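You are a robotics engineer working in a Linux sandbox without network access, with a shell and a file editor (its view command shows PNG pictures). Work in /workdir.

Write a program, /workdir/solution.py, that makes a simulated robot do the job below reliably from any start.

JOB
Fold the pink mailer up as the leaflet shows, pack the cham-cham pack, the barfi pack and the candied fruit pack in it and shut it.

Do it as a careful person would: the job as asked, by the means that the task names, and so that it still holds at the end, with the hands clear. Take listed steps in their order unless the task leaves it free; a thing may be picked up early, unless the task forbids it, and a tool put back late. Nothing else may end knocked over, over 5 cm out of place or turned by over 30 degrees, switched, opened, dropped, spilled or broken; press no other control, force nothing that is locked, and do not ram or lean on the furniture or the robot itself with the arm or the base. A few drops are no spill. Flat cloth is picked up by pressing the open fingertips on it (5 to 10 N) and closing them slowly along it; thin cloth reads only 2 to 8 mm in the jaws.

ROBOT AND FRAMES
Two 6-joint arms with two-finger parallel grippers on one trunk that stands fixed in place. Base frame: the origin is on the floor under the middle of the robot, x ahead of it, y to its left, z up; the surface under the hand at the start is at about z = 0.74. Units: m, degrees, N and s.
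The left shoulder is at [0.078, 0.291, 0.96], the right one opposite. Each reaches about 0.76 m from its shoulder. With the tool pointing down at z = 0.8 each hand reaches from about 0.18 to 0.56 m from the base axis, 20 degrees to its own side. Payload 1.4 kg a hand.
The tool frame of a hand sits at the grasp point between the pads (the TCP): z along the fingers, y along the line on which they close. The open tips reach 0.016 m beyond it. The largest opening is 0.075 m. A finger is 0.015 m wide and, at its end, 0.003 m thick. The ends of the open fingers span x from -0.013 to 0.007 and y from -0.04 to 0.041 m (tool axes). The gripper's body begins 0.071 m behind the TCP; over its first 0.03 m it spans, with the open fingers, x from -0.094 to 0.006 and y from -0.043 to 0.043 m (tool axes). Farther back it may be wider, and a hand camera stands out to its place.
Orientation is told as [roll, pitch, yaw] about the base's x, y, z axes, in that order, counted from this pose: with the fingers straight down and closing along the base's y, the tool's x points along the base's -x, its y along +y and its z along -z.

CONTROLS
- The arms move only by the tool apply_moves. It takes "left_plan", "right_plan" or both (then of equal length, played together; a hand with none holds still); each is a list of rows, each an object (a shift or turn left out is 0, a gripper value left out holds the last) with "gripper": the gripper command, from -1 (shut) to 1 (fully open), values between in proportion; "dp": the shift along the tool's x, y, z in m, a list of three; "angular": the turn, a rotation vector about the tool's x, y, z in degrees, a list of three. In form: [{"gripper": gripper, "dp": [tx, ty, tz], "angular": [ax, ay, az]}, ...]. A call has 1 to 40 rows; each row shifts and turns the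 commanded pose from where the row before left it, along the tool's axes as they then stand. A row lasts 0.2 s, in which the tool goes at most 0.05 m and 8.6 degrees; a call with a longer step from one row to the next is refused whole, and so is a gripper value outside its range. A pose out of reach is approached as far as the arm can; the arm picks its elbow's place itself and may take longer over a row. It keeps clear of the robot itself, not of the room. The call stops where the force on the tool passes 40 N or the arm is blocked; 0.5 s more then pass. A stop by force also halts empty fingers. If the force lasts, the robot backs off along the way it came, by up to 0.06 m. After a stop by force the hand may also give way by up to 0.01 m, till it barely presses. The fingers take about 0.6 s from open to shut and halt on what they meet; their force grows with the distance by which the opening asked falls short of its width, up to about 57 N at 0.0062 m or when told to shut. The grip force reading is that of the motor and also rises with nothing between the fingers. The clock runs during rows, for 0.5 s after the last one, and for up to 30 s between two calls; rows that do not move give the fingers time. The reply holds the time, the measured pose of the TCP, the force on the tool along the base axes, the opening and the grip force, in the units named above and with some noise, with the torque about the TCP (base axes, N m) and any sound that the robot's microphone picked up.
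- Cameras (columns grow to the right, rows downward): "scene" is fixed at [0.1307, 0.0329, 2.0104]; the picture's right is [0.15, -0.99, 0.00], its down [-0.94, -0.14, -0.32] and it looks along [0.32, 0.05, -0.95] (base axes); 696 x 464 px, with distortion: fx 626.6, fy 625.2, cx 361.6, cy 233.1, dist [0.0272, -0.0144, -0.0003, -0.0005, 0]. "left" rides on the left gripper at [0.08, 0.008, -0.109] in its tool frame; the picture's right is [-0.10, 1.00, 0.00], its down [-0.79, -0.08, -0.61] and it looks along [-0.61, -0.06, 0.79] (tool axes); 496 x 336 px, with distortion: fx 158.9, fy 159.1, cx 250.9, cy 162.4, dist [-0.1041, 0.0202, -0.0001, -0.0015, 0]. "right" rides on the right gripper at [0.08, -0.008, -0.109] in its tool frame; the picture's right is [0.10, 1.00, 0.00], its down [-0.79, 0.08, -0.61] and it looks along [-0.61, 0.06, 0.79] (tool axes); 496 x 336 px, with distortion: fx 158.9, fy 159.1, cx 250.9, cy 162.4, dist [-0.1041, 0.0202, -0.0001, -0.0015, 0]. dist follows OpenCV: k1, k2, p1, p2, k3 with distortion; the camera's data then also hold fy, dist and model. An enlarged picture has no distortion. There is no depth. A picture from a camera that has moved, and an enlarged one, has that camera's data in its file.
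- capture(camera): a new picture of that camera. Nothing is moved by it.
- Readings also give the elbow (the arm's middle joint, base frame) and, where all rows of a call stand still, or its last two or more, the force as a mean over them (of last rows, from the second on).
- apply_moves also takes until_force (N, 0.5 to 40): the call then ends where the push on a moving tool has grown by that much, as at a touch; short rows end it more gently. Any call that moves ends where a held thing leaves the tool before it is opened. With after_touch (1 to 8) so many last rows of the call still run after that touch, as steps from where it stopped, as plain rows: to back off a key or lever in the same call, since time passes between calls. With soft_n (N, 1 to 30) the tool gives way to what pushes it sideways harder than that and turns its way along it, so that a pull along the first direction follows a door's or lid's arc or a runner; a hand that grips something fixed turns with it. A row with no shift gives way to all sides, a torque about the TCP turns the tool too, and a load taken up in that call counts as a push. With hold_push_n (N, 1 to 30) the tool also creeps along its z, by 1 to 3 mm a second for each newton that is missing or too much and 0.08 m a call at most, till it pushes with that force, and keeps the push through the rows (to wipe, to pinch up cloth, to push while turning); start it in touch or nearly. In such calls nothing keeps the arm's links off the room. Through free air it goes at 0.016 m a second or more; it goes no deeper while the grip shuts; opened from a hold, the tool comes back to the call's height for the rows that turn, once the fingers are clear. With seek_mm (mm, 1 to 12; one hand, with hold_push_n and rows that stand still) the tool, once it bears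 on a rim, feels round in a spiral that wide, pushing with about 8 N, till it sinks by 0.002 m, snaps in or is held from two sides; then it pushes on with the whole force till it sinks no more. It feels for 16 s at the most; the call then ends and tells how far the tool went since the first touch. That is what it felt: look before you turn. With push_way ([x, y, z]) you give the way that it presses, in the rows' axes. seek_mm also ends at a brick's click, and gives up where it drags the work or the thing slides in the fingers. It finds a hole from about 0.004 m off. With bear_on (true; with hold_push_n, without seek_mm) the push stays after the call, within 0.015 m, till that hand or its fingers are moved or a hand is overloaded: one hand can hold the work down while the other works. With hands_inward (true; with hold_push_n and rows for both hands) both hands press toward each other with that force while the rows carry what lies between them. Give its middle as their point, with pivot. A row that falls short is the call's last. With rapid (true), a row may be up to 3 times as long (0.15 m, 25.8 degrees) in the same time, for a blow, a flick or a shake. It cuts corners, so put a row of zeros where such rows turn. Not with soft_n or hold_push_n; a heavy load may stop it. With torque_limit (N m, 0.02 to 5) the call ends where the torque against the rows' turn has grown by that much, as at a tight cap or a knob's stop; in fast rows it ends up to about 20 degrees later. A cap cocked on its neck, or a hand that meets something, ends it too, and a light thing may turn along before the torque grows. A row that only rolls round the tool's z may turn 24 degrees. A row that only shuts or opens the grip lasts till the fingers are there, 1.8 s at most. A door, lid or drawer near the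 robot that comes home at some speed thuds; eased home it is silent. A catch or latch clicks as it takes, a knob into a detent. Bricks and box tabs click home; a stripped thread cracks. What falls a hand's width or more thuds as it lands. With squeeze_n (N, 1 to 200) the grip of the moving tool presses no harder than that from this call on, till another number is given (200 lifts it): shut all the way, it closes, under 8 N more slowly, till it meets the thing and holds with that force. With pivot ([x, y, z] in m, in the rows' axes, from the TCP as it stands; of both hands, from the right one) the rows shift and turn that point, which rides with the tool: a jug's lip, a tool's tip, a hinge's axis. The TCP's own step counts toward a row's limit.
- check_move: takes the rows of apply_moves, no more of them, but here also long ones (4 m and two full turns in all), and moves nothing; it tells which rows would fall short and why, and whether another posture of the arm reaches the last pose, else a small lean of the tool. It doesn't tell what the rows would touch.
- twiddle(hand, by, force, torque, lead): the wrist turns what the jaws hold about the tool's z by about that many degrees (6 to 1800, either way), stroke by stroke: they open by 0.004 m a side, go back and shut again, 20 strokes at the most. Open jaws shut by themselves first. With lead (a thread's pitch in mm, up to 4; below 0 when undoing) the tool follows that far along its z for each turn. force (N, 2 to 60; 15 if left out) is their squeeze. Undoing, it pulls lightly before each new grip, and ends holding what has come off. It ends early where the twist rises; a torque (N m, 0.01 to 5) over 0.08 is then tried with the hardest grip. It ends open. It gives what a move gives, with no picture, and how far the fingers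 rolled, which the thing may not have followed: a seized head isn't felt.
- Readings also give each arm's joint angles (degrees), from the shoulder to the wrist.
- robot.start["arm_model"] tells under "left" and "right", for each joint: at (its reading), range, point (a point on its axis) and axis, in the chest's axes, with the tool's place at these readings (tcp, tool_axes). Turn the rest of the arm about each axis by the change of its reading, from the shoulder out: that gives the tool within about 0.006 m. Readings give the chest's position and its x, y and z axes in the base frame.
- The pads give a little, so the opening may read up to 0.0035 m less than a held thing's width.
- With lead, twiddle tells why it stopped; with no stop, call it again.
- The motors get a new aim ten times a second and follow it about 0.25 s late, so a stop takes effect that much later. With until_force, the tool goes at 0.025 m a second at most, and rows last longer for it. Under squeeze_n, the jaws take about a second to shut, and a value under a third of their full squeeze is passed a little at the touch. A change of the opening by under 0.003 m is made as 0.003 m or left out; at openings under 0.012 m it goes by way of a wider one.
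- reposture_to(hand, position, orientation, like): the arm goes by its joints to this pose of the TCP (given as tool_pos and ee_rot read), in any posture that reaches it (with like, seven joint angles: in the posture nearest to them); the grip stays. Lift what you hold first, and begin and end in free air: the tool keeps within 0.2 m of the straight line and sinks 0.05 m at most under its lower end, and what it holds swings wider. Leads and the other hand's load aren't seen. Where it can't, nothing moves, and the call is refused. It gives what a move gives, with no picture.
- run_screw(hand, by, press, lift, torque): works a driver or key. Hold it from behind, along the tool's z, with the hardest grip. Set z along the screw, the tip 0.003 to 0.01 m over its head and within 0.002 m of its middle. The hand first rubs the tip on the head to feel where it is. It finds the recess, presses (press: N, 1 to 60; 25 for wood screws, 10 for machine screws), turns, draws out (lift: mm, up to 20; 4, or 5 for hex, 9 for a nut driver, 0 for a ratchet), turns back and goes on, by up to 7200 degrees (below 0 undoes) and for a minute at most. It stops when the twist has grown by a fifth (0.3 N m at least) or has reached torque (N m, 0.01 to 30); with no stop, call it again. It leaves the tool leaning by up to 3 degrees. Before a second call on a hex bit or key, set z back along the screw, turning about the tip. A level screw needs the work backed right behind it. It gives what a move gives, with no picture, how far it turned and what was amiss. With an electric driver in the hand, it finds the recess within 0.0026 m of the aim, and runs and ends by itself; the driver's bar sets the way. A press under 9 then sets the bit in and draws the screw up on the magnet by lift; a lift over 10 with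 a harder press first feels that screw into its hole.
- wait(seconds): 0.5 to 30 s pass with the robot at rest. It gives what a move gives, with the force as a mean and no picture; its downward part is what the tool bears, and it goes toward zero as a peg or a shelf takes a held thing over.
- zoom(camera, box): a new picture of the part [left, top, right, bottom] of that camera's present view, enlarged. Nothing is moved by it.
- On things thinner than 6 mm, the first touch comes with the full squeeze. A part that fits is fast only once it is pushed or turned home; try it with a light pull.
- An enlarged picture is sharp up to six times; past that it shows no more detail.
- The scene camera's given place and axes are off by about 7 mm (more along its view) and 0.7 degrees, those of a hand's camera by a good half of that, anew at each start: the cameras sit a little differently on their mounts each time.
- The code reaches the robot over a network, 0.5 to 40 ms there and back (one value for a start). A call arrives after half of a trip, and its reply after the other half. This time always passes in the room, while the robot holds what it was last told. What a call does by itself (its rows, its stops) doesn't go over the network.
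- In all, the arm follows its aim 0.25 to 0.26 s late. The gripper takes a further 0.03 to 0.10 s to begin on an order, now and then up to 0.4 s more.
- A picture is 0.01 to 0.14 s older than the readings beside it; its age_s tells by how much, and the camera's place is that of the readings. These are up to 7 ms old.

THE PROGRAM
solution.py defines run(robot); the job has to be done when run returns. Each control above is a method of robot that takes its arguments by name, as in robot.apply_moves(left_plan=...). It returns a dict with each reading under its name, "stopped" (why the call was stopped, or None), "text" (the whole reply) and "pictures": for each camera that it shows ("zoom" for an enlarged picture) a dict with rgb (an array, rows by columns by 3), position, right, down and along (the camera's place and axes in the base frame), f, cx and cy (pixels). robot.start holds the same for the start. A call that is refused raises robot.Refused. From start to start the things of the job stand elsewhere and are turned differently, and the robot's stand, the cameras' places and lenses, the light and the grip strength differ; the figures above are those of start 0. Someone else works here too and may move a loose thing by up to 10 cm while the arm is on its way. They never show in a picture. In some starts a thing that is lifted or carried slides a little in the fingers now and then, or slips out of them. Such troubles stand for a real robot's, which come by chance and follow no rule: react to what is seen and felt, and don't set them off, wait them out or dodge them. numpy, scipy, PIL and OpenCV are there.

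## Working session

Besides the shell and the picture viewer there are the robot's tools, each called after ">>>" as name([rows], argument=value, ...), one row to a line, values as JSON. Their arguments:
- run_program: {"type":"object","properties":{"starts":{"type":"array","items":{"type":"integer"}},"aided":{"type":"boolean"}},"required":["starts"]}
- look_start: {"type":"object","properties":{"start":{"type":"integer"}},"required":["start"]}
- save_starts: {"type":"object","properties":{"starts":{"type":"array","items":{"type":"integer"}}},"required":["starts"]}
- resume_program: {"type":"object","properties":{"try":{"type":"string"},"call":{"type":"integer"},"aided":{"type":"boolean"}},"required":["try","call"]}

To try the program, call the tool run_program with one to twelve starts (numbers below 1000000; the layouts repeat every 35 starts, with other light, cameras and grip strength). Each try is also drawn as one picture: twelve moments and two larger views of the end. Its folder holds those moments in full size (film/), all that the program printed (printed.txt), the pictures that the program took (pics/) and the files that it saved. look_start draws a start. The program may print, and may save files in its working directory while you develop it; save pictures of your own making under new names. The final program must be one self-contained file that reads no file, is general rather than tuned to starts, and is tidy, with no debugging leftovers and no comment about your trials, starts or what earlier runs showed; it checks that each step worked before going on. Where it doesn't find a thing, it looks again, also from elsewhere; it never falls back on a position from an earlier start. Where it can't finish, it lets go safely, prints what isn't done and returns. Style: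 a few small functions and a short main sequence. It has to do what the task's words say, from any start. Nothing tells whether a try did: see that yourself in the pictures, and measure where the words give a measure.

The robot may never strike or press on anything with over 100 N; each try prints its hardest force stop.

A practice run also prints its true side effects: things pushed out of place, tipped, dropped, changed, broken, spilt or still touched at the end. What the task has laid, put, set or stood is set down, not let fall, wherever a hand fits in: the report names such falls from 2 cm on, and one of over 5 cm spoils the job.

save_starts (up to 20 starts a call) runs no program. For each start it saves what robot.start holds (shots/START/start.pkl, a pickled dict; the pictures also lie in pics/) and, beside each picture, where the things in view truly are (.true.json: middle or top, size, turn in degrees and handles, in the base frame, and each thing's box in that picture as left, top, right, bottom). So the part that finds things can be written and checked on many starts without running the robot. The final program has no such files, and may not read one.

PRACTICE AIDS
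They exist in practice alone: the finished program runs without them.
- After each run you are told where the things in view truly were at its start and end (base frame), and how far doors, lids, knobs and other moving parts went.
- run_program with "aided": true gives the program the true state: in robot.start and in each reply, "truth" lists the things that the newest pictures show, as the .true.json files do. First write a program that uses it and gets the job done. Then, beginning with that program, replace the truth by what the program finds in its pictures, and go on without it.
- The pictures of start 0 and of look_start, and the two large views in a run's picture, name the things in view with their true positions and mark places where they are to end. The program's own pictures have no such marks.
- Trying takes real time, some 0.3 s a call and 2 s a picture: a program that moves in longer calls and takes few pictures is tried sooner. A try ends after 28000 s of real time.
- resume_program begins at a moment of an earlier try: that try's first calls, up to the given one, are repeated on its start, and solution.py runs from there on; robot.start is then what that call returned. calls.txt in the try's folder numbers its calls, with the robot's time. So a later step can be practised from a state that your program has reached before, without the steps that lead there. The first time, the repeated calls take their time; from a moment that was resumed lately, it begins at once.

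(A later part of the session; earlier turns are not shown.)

```bash
cd /workdir; cat src/a_core.py src/b_model.py
```

```text
"""Fold the pink mailer, pack the three packs in it and shut it.

Lengths are in millimetres and angles in degrees. A pose is a 4 x 4 matrix. The mailer's own frame has its
origin under the middle of its floor, u along the long side, v toward the lid and z up.
"""
import re

import cv2
import numpy as np
from scipy.optimize import least_squares
from scipy.spatial.transform import Rotation

TABLE = 740.0
CARD = 3.0
TIP = 16.0
JOINTS = [0, 1, 3, 4, 5, 6]
SAG = np.array([0, 0.05, 0.3, 0.1, 0, 0])
STIFFNESS = np.array([80, 80, 80, 10, 10, 10])
X, Y, Z = np.eye(3)


class Failed(Exception):
    """A step did not work out."""


# ---------------------------------------------------------------- poses

def rot(vector):
    return cv2.Rodrigues(np.radians(np.asarray(vector, float)))[0]


def rot_vector(matrix):
    return np.degrees(Rotation.from_matrix(matrix[:3, :3]).as_rotvec())


def pose(position=(0, 0, 0), rotation=np.eye(3)):
    result = np.eye(4)
    result[:3, :3], result[:3, 3] = rotation, position
    return result


def turn_about(point, vector):
    rotation = rot(vector)
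    return pose(point - rotation @ point, rotation)


def nudge(six):
    return pose(six[:3], rot(six[3:]))


def inverse(frame):
    return pose(-frame[:3, :3].T @ frame[:3, 3], frame[:3, :3].T)


def place(frame, points):
    return np.asarray(points, float) @ frame[:3, :3].T + frame[:3, 3]


def unit(vector):
    vector = np.asarray(vector, float)
    return vector / (np.linalg.norm(vector, axis=-1, keepdims=True) + 1e-12)


def blend(a, b, share):
    return pose(a[:3, 3] + share * (b[:3, 3] - a[:3, 3]),
                rot(share * rot_vector(b[:3, :3] @ a[:3, :3].T)) @ a[:3, :3])


def aim(position, fingers, camera):
    """Pose of the fingertips with the fingers along one direction and the camera's stick toward another."""
    z = unit(fingers)
    y = unit(np.cross(z, camera))
    return pose(position, np.column_stack([np.cross(y, z), y, z]))


def raised(target, height):
    return pose(height * Z) @ target


def polar(centre, radius, angle):
    return np.add(centre, radius * np.array([np.cos(np.radians(angle)), np.sin(np.radians(angle))]))


def slope(angle):
    return np.tan(np.radians(angle))


def wrap(angle):
    return (angle + 180) % 360 - 180


def gap(a, b):
    return np.linalg.norm(a[:3, 3] - b[:3, 3]), np.linalg.norm(rot_vector(a[:3, :3] @ b[:3, :3].T))


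# ---------------------------------------------------------------- arms

class Hand:
    """One arm: its kinematics, its calibration and what it was last told."""

    def __init__(self, start, name):
        model = start["arm_model"][name]
        chest = np.array(start["chest position"])
        self.name, self.side = name, 1 if name == "left" else -1
        self.zero, self.range = np.array(model["at"])[JOINTS], np.array(model["range"])[JOINTS]
        self.range[2, 0] = 18
        self.points = 1000 * (np.array(model["point"])[JOINTS] + chest)
        self.axes = unit(np.array(model["axis"])[JOINTS])
        self.tool = pose(1000 * (model["tcp"] + chest), Rotation.from_matrix(np.array(model["tool_axes"]).T).as_matrix())
        self.offsets, self.base = np.zeros(6), np.eye(4)
        self.lead, self.load, self.doubt, self.opening = np.zeros(6), np.zeros(6), 0.5, 75.0
        self.read(start)
        self.goal, self.command = self.q.copy(), self.reading
        self.mount = inverse(self.tips()) @ camera_pose(start["pictures"][name])

    def read(self, reply):
        rotation = Rotation.from_euler("xyz", reply[self.name + "_ee_rot"], degrees=True).as_matrix()
        self.reading = pose(1000 * np.array(reply[self.name + "_tool_pos"]), rotation @ np.diag([-1, 1, -1]))
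        self.q = self.solve(self.reading, np.array(reply[self.name + "_joint angles"])[JOINTS])[0]
        self.width = 1000 * reply[self.name + "_gripper_width"]

    def chain(self, q):
        """Tool pose, joint points and joint axes as the motors reckon them."""
        frame, points, axes = np.eye(4), [], []
        for point, axis, angle in zip(self.points, self.axes, q - self.zero):
            points.append(place(frame, point))
            axes.append(frame[:3, :3] @ axis)
            frame = frame @ turn_about(point, axis * angle)
        return frame @ self.tool, np.array(points), np.array(axes)

    def solve(self, target, q):
        """Joint angles for a tool pose, and by how much they miss it."""
        for _ in range(40):
            tool, points, axes = self.chain(q)
            error = np.r_[target[:3, 3] - tool[:3, 3], 2 * rot_vector(target[:3, :3] @ tool[:3, :3].T)]
            miss = np.linalg.norm(error)
            if miss < 0.03:
                break
            jacobian = np.vstack([np.radians(np.cross(axes, tool[:3, 3] - points)).T, 2 * axes.T])
            step = np.linalg.solve(jacobian.T @ jacobian + (0.005 + 0.02 * miss) * np.eye(6), jacobian.T @ error)
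            q = np.clip(q + step, *self.range.T)
        return q, miss

    def tips(self, q=None):
        """True pose of the point between the fingertips."""
        return self.base @ self.chain((self.q if q is None else q) + self.offsets)[0] @ pose(TIP * Z)

    def joints_for(self, tips, q):
        q, miss = self.solve(inverse(self.base) @ tips @ pose(-TIP * Z), q + self.offsets)
        return q - self.offsets, miss

    def posture_for(self, tips):
        """Joint angles for a fingertip pose with the elbow up and the wrist the usual way round, or None."""
        for roll in (0, -85, 85):
            q, miss = self.joints_for(tips, np.array([-20 * self.side, 35, 90, 20, 90, roll], float))
            if miss < 1:
                return q

    def reaches(self, *targets):
        """Whether the arm gets to all these poses with something to spare."""
        for target in targets:
            far = np.linalg.norm(place(target, [-44, 0, -185]) - self.points[1]) > 590
            q = None if far else self.posture_for(target)
            if q is None or q[2] < 28 or abs(q[3]) > 80 or abs(q[5]) > 108:
                return False
        return True

    def route(self, *targets):
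        """Fingertip poses along straight lines, turned on the way as the wrist's joints allow."""
        path, q = [], self.goal
        for target in targets:
            end = self.posture_for(target)
            if end is None:
                raise Failed(f"the {self.name} hand cannot reach {target[:3, 3].round()}")
            for share in (0.25, 0.5, 0.75, 1):
                path.append(pose(blend(self.tips(q), target, share)[:3, 3], self.tips(q + share * (end - q))[:3, :3]))
            q = end
        return path

    def friction(self, q):
        """How far each joint trails its aim."""
        points = self.chain(q)[1]
        reach = np.linalg.norm((points[4] - points[0])[:2])
        return np.array([0.31, 0.25 + reach / 700, 0.42, 0.2, 0.48, 0.43])

    def give(self, q, load):
        """How far each joint gives way when the fingertips exert a force (N) and a torque (N m)."""
        tool, points, axes = self.chain(q)
        levers = np.cross(axes, place(tool, TIP * Z) - points) / 1000
        return np.degrees((levers @ load[:3] + axes @ load[3:]) / STIFFNESS)

    def commands(self, path):
        """Tool poses to command so that the soft joints follow a path of fingertip poses, loads and openings."""
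        result, q, lead = [], self.goal, self.lead
        for target, load, opening in path:
            new, miss = self.joints_for(target, q)
            if miss > 6:
                raise Failed(f"the {self.name} hand cannot reach {target[:3, 3].round()}")
            lead, q = np.clip(lead + (new - q) / 0.12, -1, 1), new
            aimed = np.clip(q + lead * self.friction(q) - SAG + self.give(q, load), *self.range.T)
            result.append((self.chain(aimed)[0], q, lead, load, opening))
        return result

    def resync(self):
        """After a move through free air, correct the record of the commanded pose by where the arm came to rest."""
        implied = self.chain(self.q + self.lead * self.friction(self.q) - SAG)[0]
        self.command = blend(self.command, implied, self.doubt)
        self.doubt = max(0.15, self.doubt / (1 + self.doubt))


def camera_pose(picture):
    axes = np.column_stack([picture["right"], picture["down"], picture["along"]])
    return pose(1000 * np.array(picture["position"]), Rotation.from_matrix(axes).as_matrix())


def row_between(a, b):
    step = inverse(a) @ b
    return {"dp": (step[:3, 3] / 1000).tolist(), "angular": rot_vector(step).tolist()}


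class Rig:
    """The robot with both hands and its cameras."""

    def __init__(self, robot):
        self.robot = robot
        self.left, self.right = self.hands = Hand(robot.start, "left"), Hand(robot.start, "right")
        self.scene = camera_pose(robot.start["pictures"]["scene"])
        self.gains = dict.fromkeys(robot.start["pictures"], 1)

    def move(self, plans, step=25.0, grip=None, rest=0, **options):
        """Lead hands through stations, at so many mm a row; plans maps a hand to a station or to a list of them.

        A station is a fingertip pose, or a tuple of such a pose, the load that the hand is to exert there and
        perhaps its opening.
        """
        def station(hand, target, load=(), opening=None):
            return target, np.r_[load, np.zeros(6)][:6], hand.opening if opening is None else opening

        for hand, opening in (grip or {}).items():
            hand.opening = opening
        plans = {h: [station(h, h.tips(h.goal), h.load)] + [station(h, *(s if isinstance(s, tuple) else [s]))
                                                            for s in (p if isinstance(p, list) else [p])]
                 for h, p in plans.items()}
        length = max(map(len, plans.values()))
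        plans = {h: p + p[-1:] * (length - len(p)) for h, p in plans.items()}
        paths = {h: [] for h in plans}
        for i in range(1, length):
            gaps = np.array([[*gap(p[i - 1][0], p[i][0]), np.linalg.norm(p[i][1] - p[i - 1][1])] for p in plans.values()])
            count = max(1, int(np.ceil((gaps / [step, min(7, step), 2.5]).max() - 0.01)))
            for hand, p in plans.items():
                (a, *from_a), (b, *to_b) = p[i - 1:i + 1]
                paths[hand] += [(blend(a, b, t), *(x + t * (y - x) for x, y in zip(from_a, to_b)))
                                for t in np.arange(1, count + 1) / count]
        self.play(self.in_short_rows({h: h.commands(p + p[-1:] * rest) for h, p in paths.items()}), **options)

    @staticmethod
    def in_short_rows(commands):
        rows = {hand: [] for hand in commands}
        last = {hand: hand.command for hand in commands}
        for steps in zip(*commands.values()):
            gaps = np.array([gap(last[hand], s[0]) for hand, s in zip(commands, steps)]).max(0)
            count = int(max(gaps[0] / 48, gaps[1] / 8.3)) + 1
            for hand, (target, *state) in zip(commands, steps):
                rows[hand] += [(blend(last[hand], target, (k + 1) / count), *state) for k in range(count)]
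                last[hand] = target
        return rows

    def play(self, rows, **options):
        """Send the rows, going on after those that fall a little short or after which a grip comes free."""
        while any(rows.values()):
            parts = {hand: steps[:40] for hand, steps in rows.items()}
            plans = {hand.name + "_plan": [dict(row_between(before, s[0]), gripper=s[-1] / 37.5 - 1)
                                           for before, s in zip([hand.command] + [s[0] for s in part], part)]
                     for hand, part in parts.items()}
            reply = self.robot.apply_moves(**plans, **options)
            stop = re.search(r"row (\d+)", reply["stopped"] or "")
            short = re.search(r"(\w+) hand out of reach.*?row (\d+).*?short by ([\d.]+) m and ([\d.]+) deg", reply["text"])
            played = max(1, int(stop[1] if stop else short[2] if short else 40))
            for hand, part in parts.items():
                before, now = ([(hand.command,)] + part[:played])[-2:]
                hand.command, hand.goal, hand.lead, hand.load, hand.opening = now
                if short and short[1] == hand.name:
                    missing = np.array([1000 * float(short[3]), float(short[4])]) / np.maximum(gap(before[0], now[0]), 1)
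                    hand.command, hand.doubt = blend(now[0], before[0], min(1, missing.max())), 1.0
            for hand in self.hands:
                hand.read(reply)
                if reply["stopped"]:
                    hand.command, hand.doubt = hand.reading, 1.0
            if reply["stopped"] and "left the tool" not in reply["stopped"] or short and float(short[3]) > 0.03:
                for hand in self.hands:
                    hand.goal, (hand.lead, hand.load) = hand.q, np.zeros((2, 6))
                raise Failed(reply["stopped"] or short[0])
            rows = {hand: steps[played:] for hand, steps in rows.items()}
            rows = self.in_short_rows(rows) if stop or short else rows

    def travel(self, targets, grip=None):
        """Take hands through free air to a pose, or through a list of them."""
        routes = {hand: hand.route(*(poses if isinstance(poses, list) else [poses])) for hand, poses in targets.items()}
        self.move(routes, step=35, grip=grip, rest=1)
        for hand in targets:
            hand.resync()

    def grip(self, openings, rest=3, **options):
        """Open or shut the jaws of hands where they are."""
        self.move({hand: (hand.tips(hand.goal), hand.load) for hand in openings}, grip=openings, rest=rest, **options)

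    def back_off(self, hands, back=0, up=0):
        """Take the load off hands and draw them back along their fingers, then up."""
        starts = {hand: hand.tips(hand.goal) for hand in hands}
        self.move({hand: [start, start @ pose(-back * Z), raised(start @ pose(-back * Z), up)]
                   for hand, start in starts.items()}, step=15)

    def view(self, hand=None):
        """A new picture of a hand's camera or of the scene camera."""
        name = hand.name if hand else "scene"
        view = View(self.robot.capture(camera=name)["pictures"][name], name, hand.q if hand else None)
        self.interpret(view)
        return view

    def interpret(self, view):
        """Give a picture the pose and the colour balance that its camera is known to have."""
        hand = {hand.name: hand for hand in self.hands}.get(view.name)
        view.frame = hand.tips(view.q) @ hand.mount if hand else self.scene
        view.gain = self.gains[view.name]


# ---------------------------------------------------------------- pictures

def project(lens, frame, points):
    local = place(inverse(frame), points)
    x, y = (local[..., i] / np.maximum(local[..., 2], 1) for i in (0, 1))
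    if "dist" in lens:
        k1, k2, p1, p2 = lens["dist"][:4]
        r = np.minimum(x * x + y * y, 5)
        f = 1 + k1 * r + k2 * r * r
        x, y = x * f + 2 * p1 * x * y + p2 * (r + 2 * x * x), y * f + p1 * (r + 2 * y * y) + 2 * p2 * x * y
    return np.stack([lens["cx"] + lens["f"] * x, lens["cy"] + lens.get("fy", lens["f"]) * y], -1)


class View:
    """A picture with the pose of its camera."""

    def __init__(self, picture, name, q):
        self.name, self.q, self.frame, self.gain = name, q, None, 1
        self.lens = {key: value for key, value in picture.items() if key != "rgb"}
        self.image = cv2.GaussianBlur(np.asarray(picture["rgb"], np.float32)[..., :3], (0, 0), 0.6)

    def sample(self, pixels):
        """Colours at a grid of pixels; black outside the picture."""
        return cv2.remap(self.image, pixels.astype(np.float32), None, cv2.INTER_LINEAR) * np.float32(self.gain)

    def colours(self, points):
        return self.sample(project(self.lens, self.frame, points))


def ramp(values, low, high):
    return np.clip((values - low) / (high - low), 0, 1)


def magenta(colours):
    return (colours[..., 0] + colours[..., 2]) / 2 - colours[..., 1]


def pinkness(colours):
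    return magenta(colours) / (colours.mean(-1) + 25)


def hsv(colours):
    return np.moveaxis(cv2.cvtColor(colours / 255, cv2.COLOR_RGB2HSV), -1, 0)


def in_sight(colours):
    """0 where a picture ends or shows the dark gripper, else 1."""
    hue, saturation, value = hsv(colours)
    return ramp(value, 0.1, 0.2) * ~((abs(hue - 212) < 16) & (value < 0.5) & (saturation > 0.2))


def pink(colours):
    """1 for the mailer's colour, -1 for any other, 0 for no telling."""
    return (2 * ramp(pinkness(colours), 0.025, 0.125) - 1) * in_sight(colours)


def tinted(low, high, least, slant):
    """The same for a range of hues with a least saturation; in shade the hue falls as the saturation rises."""
    def evidence(colours):
        hue, saturation, _ = hsv(colours)
        hue, shade = (hue + 30) % 360 - 30, np.maximum(0, saturation - least - 0.18)
        share = ramp(hue + slant * shade, low - 4, low + 4) * ramp(hue + 35 * shade, high + 4, high - 4)
        share *= ramp(saturation, least - 0.07, least + 0.07)
        return (2 * share - 1) * in_sight(colours)
    return evidence


# ---------------------------------------------------------------- the mailer

def panels():
    """Name -> (parent, a point of the crease, its axis, outline) in the flat blank, parents first."""
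    def both(half):
        return half + [(-u, v) for u, v in half[::-1]]

    ear = [(85, 55), (130, 55), (133.5, 59), (133.5, 92.3), (109, 106.7), (85, 107.4)]
    result = {
        "floor": (None, (0, 0), X, both([(88.3, -51.5), (88.3, 51.5)])),
        "front": ("floor", (0, -51.5), -X, both([(4, -99.6), (8.8, -103.5), (10.5, -109.3), (86, -109.3), (86, -51.5)])),
        "back": ("floor", (0, 51.5), X, both([(86, 51.5), (86, 110)])),
        "lid": ("back", (0, 109.5), X, both([(78, 110), (78, 209.5)])),
        "flap": ("lid", (0, 209), X, both([(73, 209.5), (73, 242), (70.3, 252), (63, 259.6), (53, 262.3)])),
    }
    for s in (1, -1):
        def side(outline):
            return [(s * u, v) for u, v in outline[::s]]

        result.update({
            ("front ear", s): ("front", (s * 85, 0), -s * Y, side([(u, -v) for u, v in ear[::-1]])),
            ("back ear", s): ("back", (s * 85, 0), -s * Y, side(ear)),
            ("wing", s): ("lid", (s * 76.7, 0), -s * Y, side(
                [(78, 112.7), (93, 118), (106.5, 130), (126.5, 155.7), (126.5, 186.3), (78, 203.3)])),
            ("outer", s): ("floor", (s * 88.3, 0), -s * Y, side([(88.3, -53), (147, -53), (147, 53), (88.3, 53)])),
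            ("top", s): (("outer", s), (s * 146.4, 0), -s * Y, side([(147, -49.2), (153.2, -49), (153.2, 49), (147, 49.2)])),
            ("inner", s): (("top", s), (s * 153.2, 0), -s * Y, side([(153.2, -49), (210.6, -46.3), (210.6, 46.3), (153.2, 49)])),
        })
    return {name: (parent, np.array([*point, CARD / 2]), axis, np.array(outline, float))
            for name, (parent, point, axis, outline) in result.items()}


PANELS = panels()


def inside(outline, points):
    """Which of the points lie in the polygon."""
    (ax, ay), (bx, by) = outline.T, np.roll(outline, -1, 0).T
    x, y = points[..., 0, None], points[..., 1, None]
    crossing = ((ay > y) != (by > y)) & (x < ax + (y - ay) * (bx - ax) / (by - ay + 1e-9))
    return crossing.sum(-1) % 2 == 1


def on_blank(points):
    return np.any([inside(outline, points) for *_, outline in PANELS.values()], 0)


def rim(outline, spacing):
    """Points along a polygon's sides, clear of the corners, with their outward normals."""
    points, normals = [], []
    for a, b in zip(outline, np.roll(outline, -1, 0)):
        length = np.linalg.norm(b - a)
        if length > 6:
            along = (b - a) / length
            for t in np.linspace(2.5, length - 2.5, int(length / spacing) + 1):
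                points.append([*(a + t * along), 0])
                normals.append([along[1], -along[0], 0])
    return np.array(points), np.array(normals)


def blank_rim():
    points, normals = (np.vstack(part) for part in zip(*(rim(p[3], 5) for p in PANELS.values())))
    free = ~on_blank(points + 4 * normals) & ~on_blank(points + 1.5 * normals)
    return points[free] + CARD * Z, normals[free]


BLANK_RIM = blank_rim()


def on_table(x, y, angle):
    return pose([x, y, TABLE], rot(angle * Z))


def angle_of(frame):
    return np.degrees(np.arctan2(frame[1, 0], frame[0, 0]))


class Box:
    """Where the mailer stands and how far each crease is folded."""

    def __init__(self, frame, angles=None):
        self.frame, self.angles = frame, dict.fromkeys(PANELS, 0.0) | (angles or {})

    def bent(self, angles):
        return Box(self.frame, self.angles | angles)

    def panel(self, name):
        """Pose that takes a panel from its place in the flat blank to where it is now."""
        parent, point, axis, _ = PANELS[name]
        return self.frame if parent is None else self.panel(parent) @ turn_about(point, axis * self.angles[name])

    def at(self, point, name="floor"):
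        return place(self.panel(name), point)

    def way(self, vector, name="floor"):
        return self.panel(name)[:3, :3] @ np.asarray(vector, float)

    def local(self, point, name):
        """Where a point of a panel is in the mailer's frame."""
        return place(inverse(self.frame), self.at(point, name))

    def solids(self):
        """The corners of each panel."""
        frames = {None: self.frame}
        for name, (parent, point, axis, outline) in PANELS.items():
            frames[name] = frames[parent] @ turn_about(point, axis * self.angles[name])
            yield place(frames[name], np.column_stack([outline, np.full(len(outline), CARD - 0.5)]))


def flat(frame):
    return list(Box(frame).solids())


def cuboid(frame, size):
    return place(frame, [[x, y, z] for x in (-0.5, 0.5) for y in (-0.5, 0.5) for z in (0, 1)] * np.array(size))


class Pack:
    """A pack's size along u, v and z once it is packed, its colour, its spot in the mailer and where it lies now."""

    def __init__(self, name, size, colour, spot):
        self.name, self.size, self.colour, self.spot, self.frame = name, size, colour, spot, None

    def solids(self, frame=None):
        return [cuboid(self.frame if frame is None else frame, self.size)]


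def packs():
    return [Pack("cham-cham pack", (100, 45, 24), tinted(42, 75, 0.36, 35), (9, 13, 3)),
            Pack("barfi pack", (75, 40, 20), tinted(148, 203, 0.26, 200), (-29, 12, 27)),
            Pack("candied fruit pack", (40, 55, 20), tinted(-15, 35, 0.4, 0), (43, 11, 27))]
```

```bash
cd /workdir; cat src/c_sight.py src/d_calib.py src/e_work.py
```

```text
# ---------------------------------------------------------------- finding things

CELL = 5
GRID = np.dstack(np.meshgrid(np.arange(100, 900, CELL), np.arange(-650, 650, CELL), [TABLE]))


def filled(shape, point_sets):
    mask = np.zeros(shape[:2], np.uint8)
    for points in point_sets:
        cv2.fillConvexPoly(mask, cv2.convexHull(np.int32(16 * np.clip(points, -2000, 2000))), 1, shift=4)
    return mask


def clearance(cells):
    """Each cell's distance from the nearest of the given cells."""
    return CELL * cv2.distanceTransform(np.uint8(cells == 0), cv2.DIST_L2, 5)


def footprint(solids, margin=0):
    """The cells of the table under solids or within a margin of them."""
    cells = filled(GRID.shape, [(corners - GRID[0, 0])[:, :2] / CELL for corners in solids])
    return clearance(cells) <= margin if margin else cells > 0


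def cell_of(points):
    column, row = np.round((points - GRID[0, 0])[..., :2] / CELL).astype(int).T
    return np.clip(row, 0, GRID.shape[0] - 1), np.clip(column, 0, GRID.shape[1] - 1)


def mosaic(views, evidence, height):
    """What the pictures tell on average about each cell of a level plane."""
    colours = [view.colours(GRID + height * Z) for view in views]
    return sum(map(evidence, colours)) / (sum(map(in_sight, colours)) + 0.3)


def search(evidence, solids, angles):
    """The pose on the table in which a thing covers the evidence best, and how well; solids gives its shape."""
    best, half = (-np.inf, None), int(np.linalg.norm(np.vstack(solids(np.eye(4))), axis=1).max() / CELL) + 4
    for angle in angles:
        shape = footprint(solids(pose(GRID[half, half], rot(angle * Z))))[:2 * half + 1, :2 * half + 1]
        template = (1.4 * shape - 0.4 * (clearance(shape) <= 15)) / shape.sum()
        score = cv2.filter2D(np.float32(evidence), -1, np.float32(template), borderType=cv2.BORDER_CONSTANT)
        cell = np.unravel_index(score.argmax(), score.shape)
        best = max(best, (score[cell], on_table(*GRID[cell][:2], angle)), key=lambda found: found[0])
    return best[::-1]


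class Window:
    """Evidence from the part of a picture round a point, redrawn without distortion."""

    def __init__(self, view, centre, radius, colour, size):
        eye = view.frame[:3, 3]
        self.frame = aim(eye, centre - eye, view.frame[:3, 0])
        self.lens = {"f": size / 2 / min(1.4, radius / np.linalg.norm(centre - eye)), "cx": size / 2, "cy": size / 2}
        rays = np.dstack(np.meshgrid(*[np.arange(size) - size / 2] * 2, [self.lens["f"]]))
        self.evidence = np.float32(colour(view.colours(place(self.frame, rays))))

    def outline(self, solids):
        return filled(self.evidence.shape, [project(self.lens, self.frame, corners) for corners in solids])

    def score(self, solids):
        mask = self.outline(solids)
        return cv2.mean(self.evidence, mask)[0] * cv2.countNonZero(mask)


def agreement(windows, solids):
    """How much of what can be seen of the solids has the right colour, from -1 to 1."""
    seen = np.concatenate([window.evidence[window.outline(solids) > 0] for window in windows])
    return seen.sum() / (np.abs(seen).sum() + 300)


def climb(score, best, steps, rounds):
    """Values that score better than any near them, by a pattern search with halving steps."""
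    top = score(best)
    for scale in 0.5 ** np.arange(rounds):
        before = None
        while before != top:
            before = top
            for move in scale * np.vstack([steps, -steps]):
                while (value := score(best + move)) > top:
                    best, top = best + move, value
    return best


def shifted(frame, values):
    return frame @ pose([*values[:2], 0], rot(values[2] * Z))


def fit_box(views, box, names=()):
    """The mailer with its pose and the named creases fitted to its outline in the pictures, and their agreement."""
    def varied(values):
        return Box(shifted(box.frame, values), box.angles | dict(zip(names, np.clip(values[3:], 0, 130))))

    def score(values):
        solids = list(varied(values).solids())
        return sum(window.score(solids) for window in windows) - 0.5 * np.abs(values - expected)[3:].sum()

    corners = np.vstack(list(box.solids()))
    centre = (corners.min(0) + corners.max(0)) / 2
    windows = [Window(view, centre, np.linalg.norm(corners - centre, axis=1).max() + 110, pink, 480) for view in views]
    expected = np.array([0, 0, 0] + [box.angles[name] for name in names], float)
    steps = np.diag([4, 4, 2] + [8] * len(names))
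    values = climb(score, expected, 8 * steps[:3], 5)
    for i in range(3, len(values)):
        values = max([values] + [np.r_[values[:i], angle, values[i + 1:]] for angle in range(0, 130, 10)], key=score)
    found = varied(climb(score, values, steps, 5))
    return found, agreement(windows, list(found.solids()))


def fit_pack(views, pack, frame):
    """The pose of a pack fitted to its outline in the pictures, and their agreement."""
    def score(values):
        return sum(window.score(pack.solids(shifted(frame, values))) for window in windows)

    windows = [Window(view, frame[:3, 3], 100, pack.colour, 200) for view in views]
    for window in windows:
        plain = cv2.morphologyEx(window.evidence, cv2.MORPH_CLOSE, cv2.getStructuringElement(cv2.MORPH_ELLIPSE, (19, 19)))
        window.evidence = np.where(plain > 0, plain, window.evidence)
    found = shifted(frame, climb(score, np.zeros(3), np.diag([8, 8, 16]), 6))
    return found, agreement(windows, pack.solids(found))


def find_pack(views, pack, within=None):
    """Look for a pack on the table, perhaps only within a distance of where it was; tells whether it is there."""
    evidence = mosaic(views, pack.colour, pack.size[2] * 0.7)
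    if within:
        evidence[~footprint(pack.solids(), within)] = -1
    frame, agreed = fit_pack(views, pack, search(evidence, pack.solids, range(0, 180, 12))[0])
    if agreed > 0.4:
        pack.frame = frame
    return agreed > 0.4


def bare(colours):
    """1 for the colours of the table tops, with or without the window's glare, else 0."""
    hue, saturation, value = hsv(colours)
    wood = (abs(hue - 42) < 22) & (saturation > 0.09) & (saturation < 0.4) & (value > 0.42)
    green = (abs(hue - 122) < 28) & (abs(saturation - 0.34) < 0.1) & (value > 0.17)
    glare = (value > np.where((abs(hue - 215) < 35) & (saturation > 0.05), 0.45, 0.7)) & (saturation < 0.35)
    return (wood | green | glare & (pinkness(colours) < 0.06)) * in_sight(colours)


# ---------------------------------------------------------------- calibration on the flat blank

def across(lens, frame, points, normals):
    """Pixels of edge points and the outward unit normals of the edges in the picture."""
    pixels = project(lens, frame, points)
    along = unit(project(lens, frame, points + np.cross(Z, normals)) - pixels)
    return pixels, np.stack([-along[:, 1], along[:, 0]], 1)


def pink_edges(view, pixels, normals, reach):
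    """Where pink ends along each normal, and whether it does."""
    steps = np.arange(-reach - 3, reach + 3.1, 0.5)
    colours = view.sample(pixels[:, None] + steps[:, None] * normals[:, None])
    level, share = magenta(colours), pinkness(colours)
    valid = (share[:, :-12] > 0.06) & (share[:, 12:] < 0.04) & (colours[:, 12:].mean(-1) > 50)
    drop = (level[:, 4:-8] - level[:, 8:-4]) * np.exp(-0.3 * (steps[6:-6] / reach) ** 2)
    rows, peak = np.arange(len(pixels)), np.clip((drop * valid).argmax(1), 1, drop.shape[1] - 2)
    a, b, c = (drop[rows, peak + k] for k in (-1, 0, 1))
    shift = steps[6:-6][peak] + np.clip(0.25 * (a - c) / np.minimum(a + c - 2 * b, -1e-6), -0.5, 0.5)
    return pixels + shift[:, None] * normals, valid[rows, peak] & (b > 5)


def locate_camera(view, blank, reaches=(22, 16, 12, 8, 5, 3, 3)):
    """Pose of a camera that makes the flat blank's outline fit its picture, or None."""
    points, normals = place(blank, BLANK_RIM[0]), BLANK_RIM[1] @ blank[:3, :3].T
    six = np.zeros(6)
    for reach in reaches:
        pixels, ways = across(view.lens, view.frame @ nudge(six), points, normals)
        found, good = pink_edges(view, pixels, ways, reach)
        if good.sum() < 70:
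            return None

        def misfit(six):
            offsets = project(view.lens, view.frame @ nudge(six), points[good]) - found[good]
            return np.r_[(offsets * ways[good]).sum(1), six[:3] / 50, six[3:] / 10]

        fit = least_squares(misfit, six, loss="cauchy", f_scale=reach / 6, x_scale=[5, 5, 5, 1, 1, 1])
        six = fit.x
    return view.frame @ nudge(six) if np.median(np.abs(fit.fun)) < 0.5 else None


def fit_arms(rig, sightings, blank):
    """Joint offsets, bases and camera mounts that explain where the hand cameras saw the blank."""
    given = [(hand.offsets, hand.base, hand.mount) for hand in rig.hands]
    spread = np.r_[[30, 30, 5], np.tile([1, 1, 1, 2, 3, 4, 3, 3, 2, .3, .3, .01, 4, 4, 4, .4, .4, .4], 2)]

    def adopt(values):
        for hand, (offsets, base, mount), own in zip(rig.hands, given, values[3:].reshape(2, 18)):
            hand.offsets, hand.mount = offsets + own[:6], mount @ nudge(own[12:])
            hand.base = pose(own[6:9]) @ turn_about(hand.points[0], own[9:12]) @ base
        return blank @ pose([*values[:2], 0], rot(values[2] * Z))

    def misfit(values):
        moved, errors = adopt(values), [values / spread]
        for hand, q, seen in sightings:
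            error = inverse(hand.tips(q)) @ moved @ seen @ inverse(hand.mount)
            errors += [error[:3, 3] / 0.7, rot_vector(error) / 0.2]
        return np.concatenate(errors)

    fit = least_squares(misfit, np.zeros(len(spread)), loss="soft_l1", f_scale=1.5, x_scale=spread, ftol=1e-4)
    return adopt(fit.x)


def viewpoints(hand, blank):
    """Varied poses from which a hand's camera sees the blank, all on the hand's own side."""
    centre, result = place(blank, [0, 50, 0]), []
    for forward, sideways, height, roll, pitch, yaw in [
            (20, 130, 150, 10, 0, 0), (-40, 120, 110, 40, -10, 50), (40, 130, 100, 35, -25, -40),
            (-50, 160, 170, 5, 10, -70), (-60, 100, 120, 15, -30, -15), (10, 135, 90, 0, -15, 75),
            (60, 170, 140, 45, 5, 10), (0, 130, 100, 20, 12, 35)]:
        s = hand.side
        position = [np.clip(centre[0] + forward, 300, 500), np.clip(centre[1], -80, 80) + s * sideways, TABLE + height]
        target = pose(position, rot(-s * roll * X) @ rot(pitch * Y) @ rot(-s * yaw * Z) @ aim(Z, -Z, -X)[:3, :3])
        while hand.joints_for(target, hand.goal)[1] > 1 or hand.joints_for(target, hand.goal)[0][2] < 25:
            target = blend(target, ready(hand), 0.15)
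        result.append(target)
    return result


def ready(hand):
    return aim([330, hand.side * 230, TABLE + 170], -Z, -X)


def aside(hand):
    return aim([250, hand.side * 420, TABLE + 230], -Z, -X)


def balance(views, blank):
    """Gains that give the blank its usual colour in the pictures of one camera."""
    spots = place(blank, np.dstack(np.meshgrid(np.linspace(-70, 70, 12), np.linspace(-90, 240, 24), [CARD])))
    colours = np.concatenate([view.colours(spots).reshape(-1, 3) for view in views])
    colours = colours[(pinkness(colours) > 0.06) & (colours.mean(1) > 70)]
    if len(colours) < 50:
        return 1
    colour = np.median(colours[pinkness(colours) >= np.median(pinkness(colours))], 0)
    return np.array([1.11, 0.87, 1.02]) * colour.mean() / colour


def calibrate(rig):
    """Find the flat blank and use it to calibrate both arms and all cameras; returns its pose and the pictures."""
    def overview(shift):
        rig.travel({hand: pose([shift, hand.side * shift, 0]) @ aside(hand) for hand in rig.hands})
        return [rig.view(), *map(rig.view, rig.hands)]

    for shift in (0, 40, -40, 80):
        first = overview(shift)
        blank, score = search(mosaic(first if shift else first[:1], pink, CARD), flat, range(0, 360, 3))
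        if score < 0.4:
            continue
        views, sightings = [], []
        for poses in zip(*(viewpoints(hand, blank) for hand in rig.hands)):
            rig.travel(dict(zip(rig.hands, poses)))
            for hand in rig.hands:
                views.append(rig.view(hand))
                seen = locate_camera(views[-1], blank)
                if seen is not None:
                    sightings.append((hand, hand.q, inverse(blank) @ seen))
        views += overview(shift)
        scene = [locate_camera(view, blank) for view in (first[0], views[-3])]
        if any(seen is None for seen in scene) or any(sum(hand is h for h, *_ in sightings) < 4 for hand in rig.hands):
            continue
        before, after = (project(first[0].lens, seen, np.vstack(flat(blank))) for seen in scene)
        if np.abs(after - before).max() > 2.5:
            continue
        moved = fit_arms(rig, sightings, blank)
        rig.scene = moved @ inverse(blank) @ scene[1]
        rig.gains = {name: balance([view for view in views if view.name == name], blank) for name in rig.gains}
        for view in views:
            rig.interpret(view)
        return moved, views
    raise Failed("the flat mailer is nowhere to be seen")


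# ---------------------------------------------------------------- the work place

BLANK_CENTRE = np.array([0, 45, 0])


def lookouts(hand, box):
    """Poses for a look at the mailer from its side and from the front, the better one first."""
    x, y = np.clip(box.at([0, 35, 0])[:2], [330, -60], [480, 110])
    beside = aim([x, y + hand.side * 170, TABLE + 230], [0, -0.58 * hand.side, -1], hand.side * Y)
    before = aim([max(x - 70, 330), y + hand.side * 215, TABLE + 190], [0.21, 0, -1], -X)
    return [beside, before] if box.angles["back"] < 30 else [before, beside]


class Work:
    """The robot at its table, with what it has seen of the mailer, the packs and the room round them."""

    def __init__(self, rig):
        blank, self.views = calibrate(rig)
        self.rig, self.box, self.loose = rig, Box(blank), packs()
        survey = self.views
        for pack in self.loose:
            if not find_pack(survey, pack):
                self.hunt(pack)
        table = mosaic(survey, bare, 0) > 0.45
        self.edge = GRID[0, (table[abs(GRID[:, 0, 1]) < 350].mean(0) > 0.25).argmax(), 0]
        known = footprint(flat(blank), 12) | footprint([pack.solids()[0] for pack in self.loose], 20)
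        others = np.uint8(~table & ~known & (GRID[..., 0] > self.edge + 15))
        self.others = cv2.morphologyEx(others, cv2.MORPH_OPEN, np.ones((5, 5))) > 0
        right = GRID[self.others & (abs(GRID[..., 0] - 380) < 130) & (GRID[..., 1] < -150)][:, 1].max(initial=-650)
        self.front_site = self.farthest(420, np.clip(right + 275, 0, 50), -65)
        self.ear_site = self.farthest(np.clip(self.edge + 80, 385, 410), np.clip(right + 275, 0, 50), -90)
        self.turning_centre = self.farthest_centre()
        self.tray_site = on_table(np.clip(self.edge + 70, 385, 410), np.clip(right + 335, 0, 95), -90)

    def farthest(self, x, y, angle):
        """A place for the flat blank, as far from the robot as the things behind it allow."""
        while x > 325 and (footprint(flat(on_table(x, y, angle)), 5) & self.others).any():
            x -= 5
        return on_table(x, y, angle)

    def farthest_centre(self):
        """A place for the blank's centre where it has room to turn."""
        centre, room = place(self.front_site, BLANK_CENTRE), clearance(self.others)
        while centre[0] > 340 and room[cell_of(centre)] < 235:
            centre -= 5 * X
        return centre

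    def look(self, expected=None, hands=None):
        """Draw hands back and fit the mailer to their pictures; expected holds the angles of creases just worked on."""
        expected, hands = expected or {}, hands or self.rig.hands
        guess = self.box.bent(expected)
        for choice in (0, 1):
            self.rig.travel({hand: lookouts(hand, guess)[choice] for hand in hands}, grip=dict.fromkeys(hands, 0))
            self.views = self.views[:choice * len(hands)] + [self.rig.view(hand) for hand in hands]
            self.box, agreed = fit_box(self.views, guess, list(expected))
            if agreed > 0.8:
                return
        if agreed < 0.5:
            raise Failed("the mailer does not look as it should")

    def hunt(self, pack):
        """Look for a pack all over the table, from one place after another."""
        views = []
        for x, y, turn in ((330, 250, 0), (400, 330, 25), (330, 200, -25), (290, 380, 0)):
            self.rig.travel({h: aim([x, h.side * y, TABLE + 200], -Z, rot(h.side * turn * Z) @ -X) for h in self.rig.hands})
            views += [self.rig.view(), *map(self.rig.view, self.rig.hands)]
            if find_pack(views, pack):
                return
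        raise Failed(f"the {pack.name} is nowhere to be seen")

    def attempt(self, action, *arguments):
        """Carry out an action; if the robot cannot finish it, let go and draw back. Tells whether it finished."""
        try:
            action(self, *arguments)
            return True
        except (Failed, self.rig.robot.Refused):
            release(self.rig)
            return False


def release(rig):
    """Open both hands and take them up and away from the work."""
    for hand in rig.hands:
        try:
            rig.move({hand: hand.tips()}, grip={hand: min(75, hand.width + 20)}, rest=2, squeeze_n=200)
            rig.back_off([hand], 40, np.clip(TABLE + 110 - hand.tips()[2, 3], 0, 60))
        except (Failed, rig.robot.Refused):
            continue


# ---------------------------------------------------------------- fingertips

def lean(frame, point, s, out, back, camera=-Y):
    """Fingertip pose at a point of the mailer, the wrist leaning out to side s and back toward the robot."""
    return frame @ aim(point, [-s * slope(out), slope(back), -1], camera)


def lowest(target):
    """The same pose, shifted so that the lowest corner of the shut fingertips takes the place of their middle."""
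    return target @ pose(np.sign(target[2, :3]) * [6, 2.5, 0])


def by_pad(target, behind, opening):
    """The same pose, shifted so that the pad on the side `behind` takes the place of the fingertips' middle."""
    return target @ pose([6 * np.clip(6 * target[2, 0], -1, 1), -np.sign(target[:3, 1] @ behind) * opening / 2, 0])


def over(target, height=100):
    """The same pose, at least so high above the table."""
    return raised(target, max(0, TABLE + height - target[2, 3]))


def hand_on(rig, s):
    """The hand on side s of the mailer and the other one."""
    return (rig.right, rig.left)[::s]


def take_card(rig, grips):
    """Move open hands onto panels and shut them."""
    rig.move(grips, step=12)
    rig.grip(dict.fromkeys(grips, 0))
    if any(not 0.7 < hand.width < 7 for hand in grips):
        raise Failed("the card is not in the jaws")


def slide(rig, paths, force, friction=0.55):
    """Press shut fingertips on something and slide it along the table; paths maps hands to lists of poses."""
    rig.travel({hand: [over(path[0], 70), raised(path[0], 20)] for hand, path in paths.items()}, grip=dict.fromkeys(paths, 0))
    rig.move({hand: [path[0], (path[0], -force * Z)] for hand, path in paths.items()}, step=10)
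    rig.move({hand: [(b, force * (friction * unit(b[:3, 3] - a[:3, 3]) - Z)) for a, b in zip(path, path[1:])]
              for hand, path in paths.items()}, step=8, rest=1)
    rig.back_off(paths, up=50)


def leaning_in(hand, points, camera=None):
    """Poses of a fingertip on points, leaning toward its shoulder as far as it must to reach them, or None."""
    inward = unit((points[0] - hand.points[0]) * [1, 1, 0])
    for tilt in range(14, 40 if camera is None else 60, 5):
        path = [lowest(aim(point, slope(tilt) * inward - Z, -X if camera is None else camera)) for point in points]
        if hand.reaches(path[0], path[len(path) // 2], path[-1], over(path[0], 70)):
            return path
```

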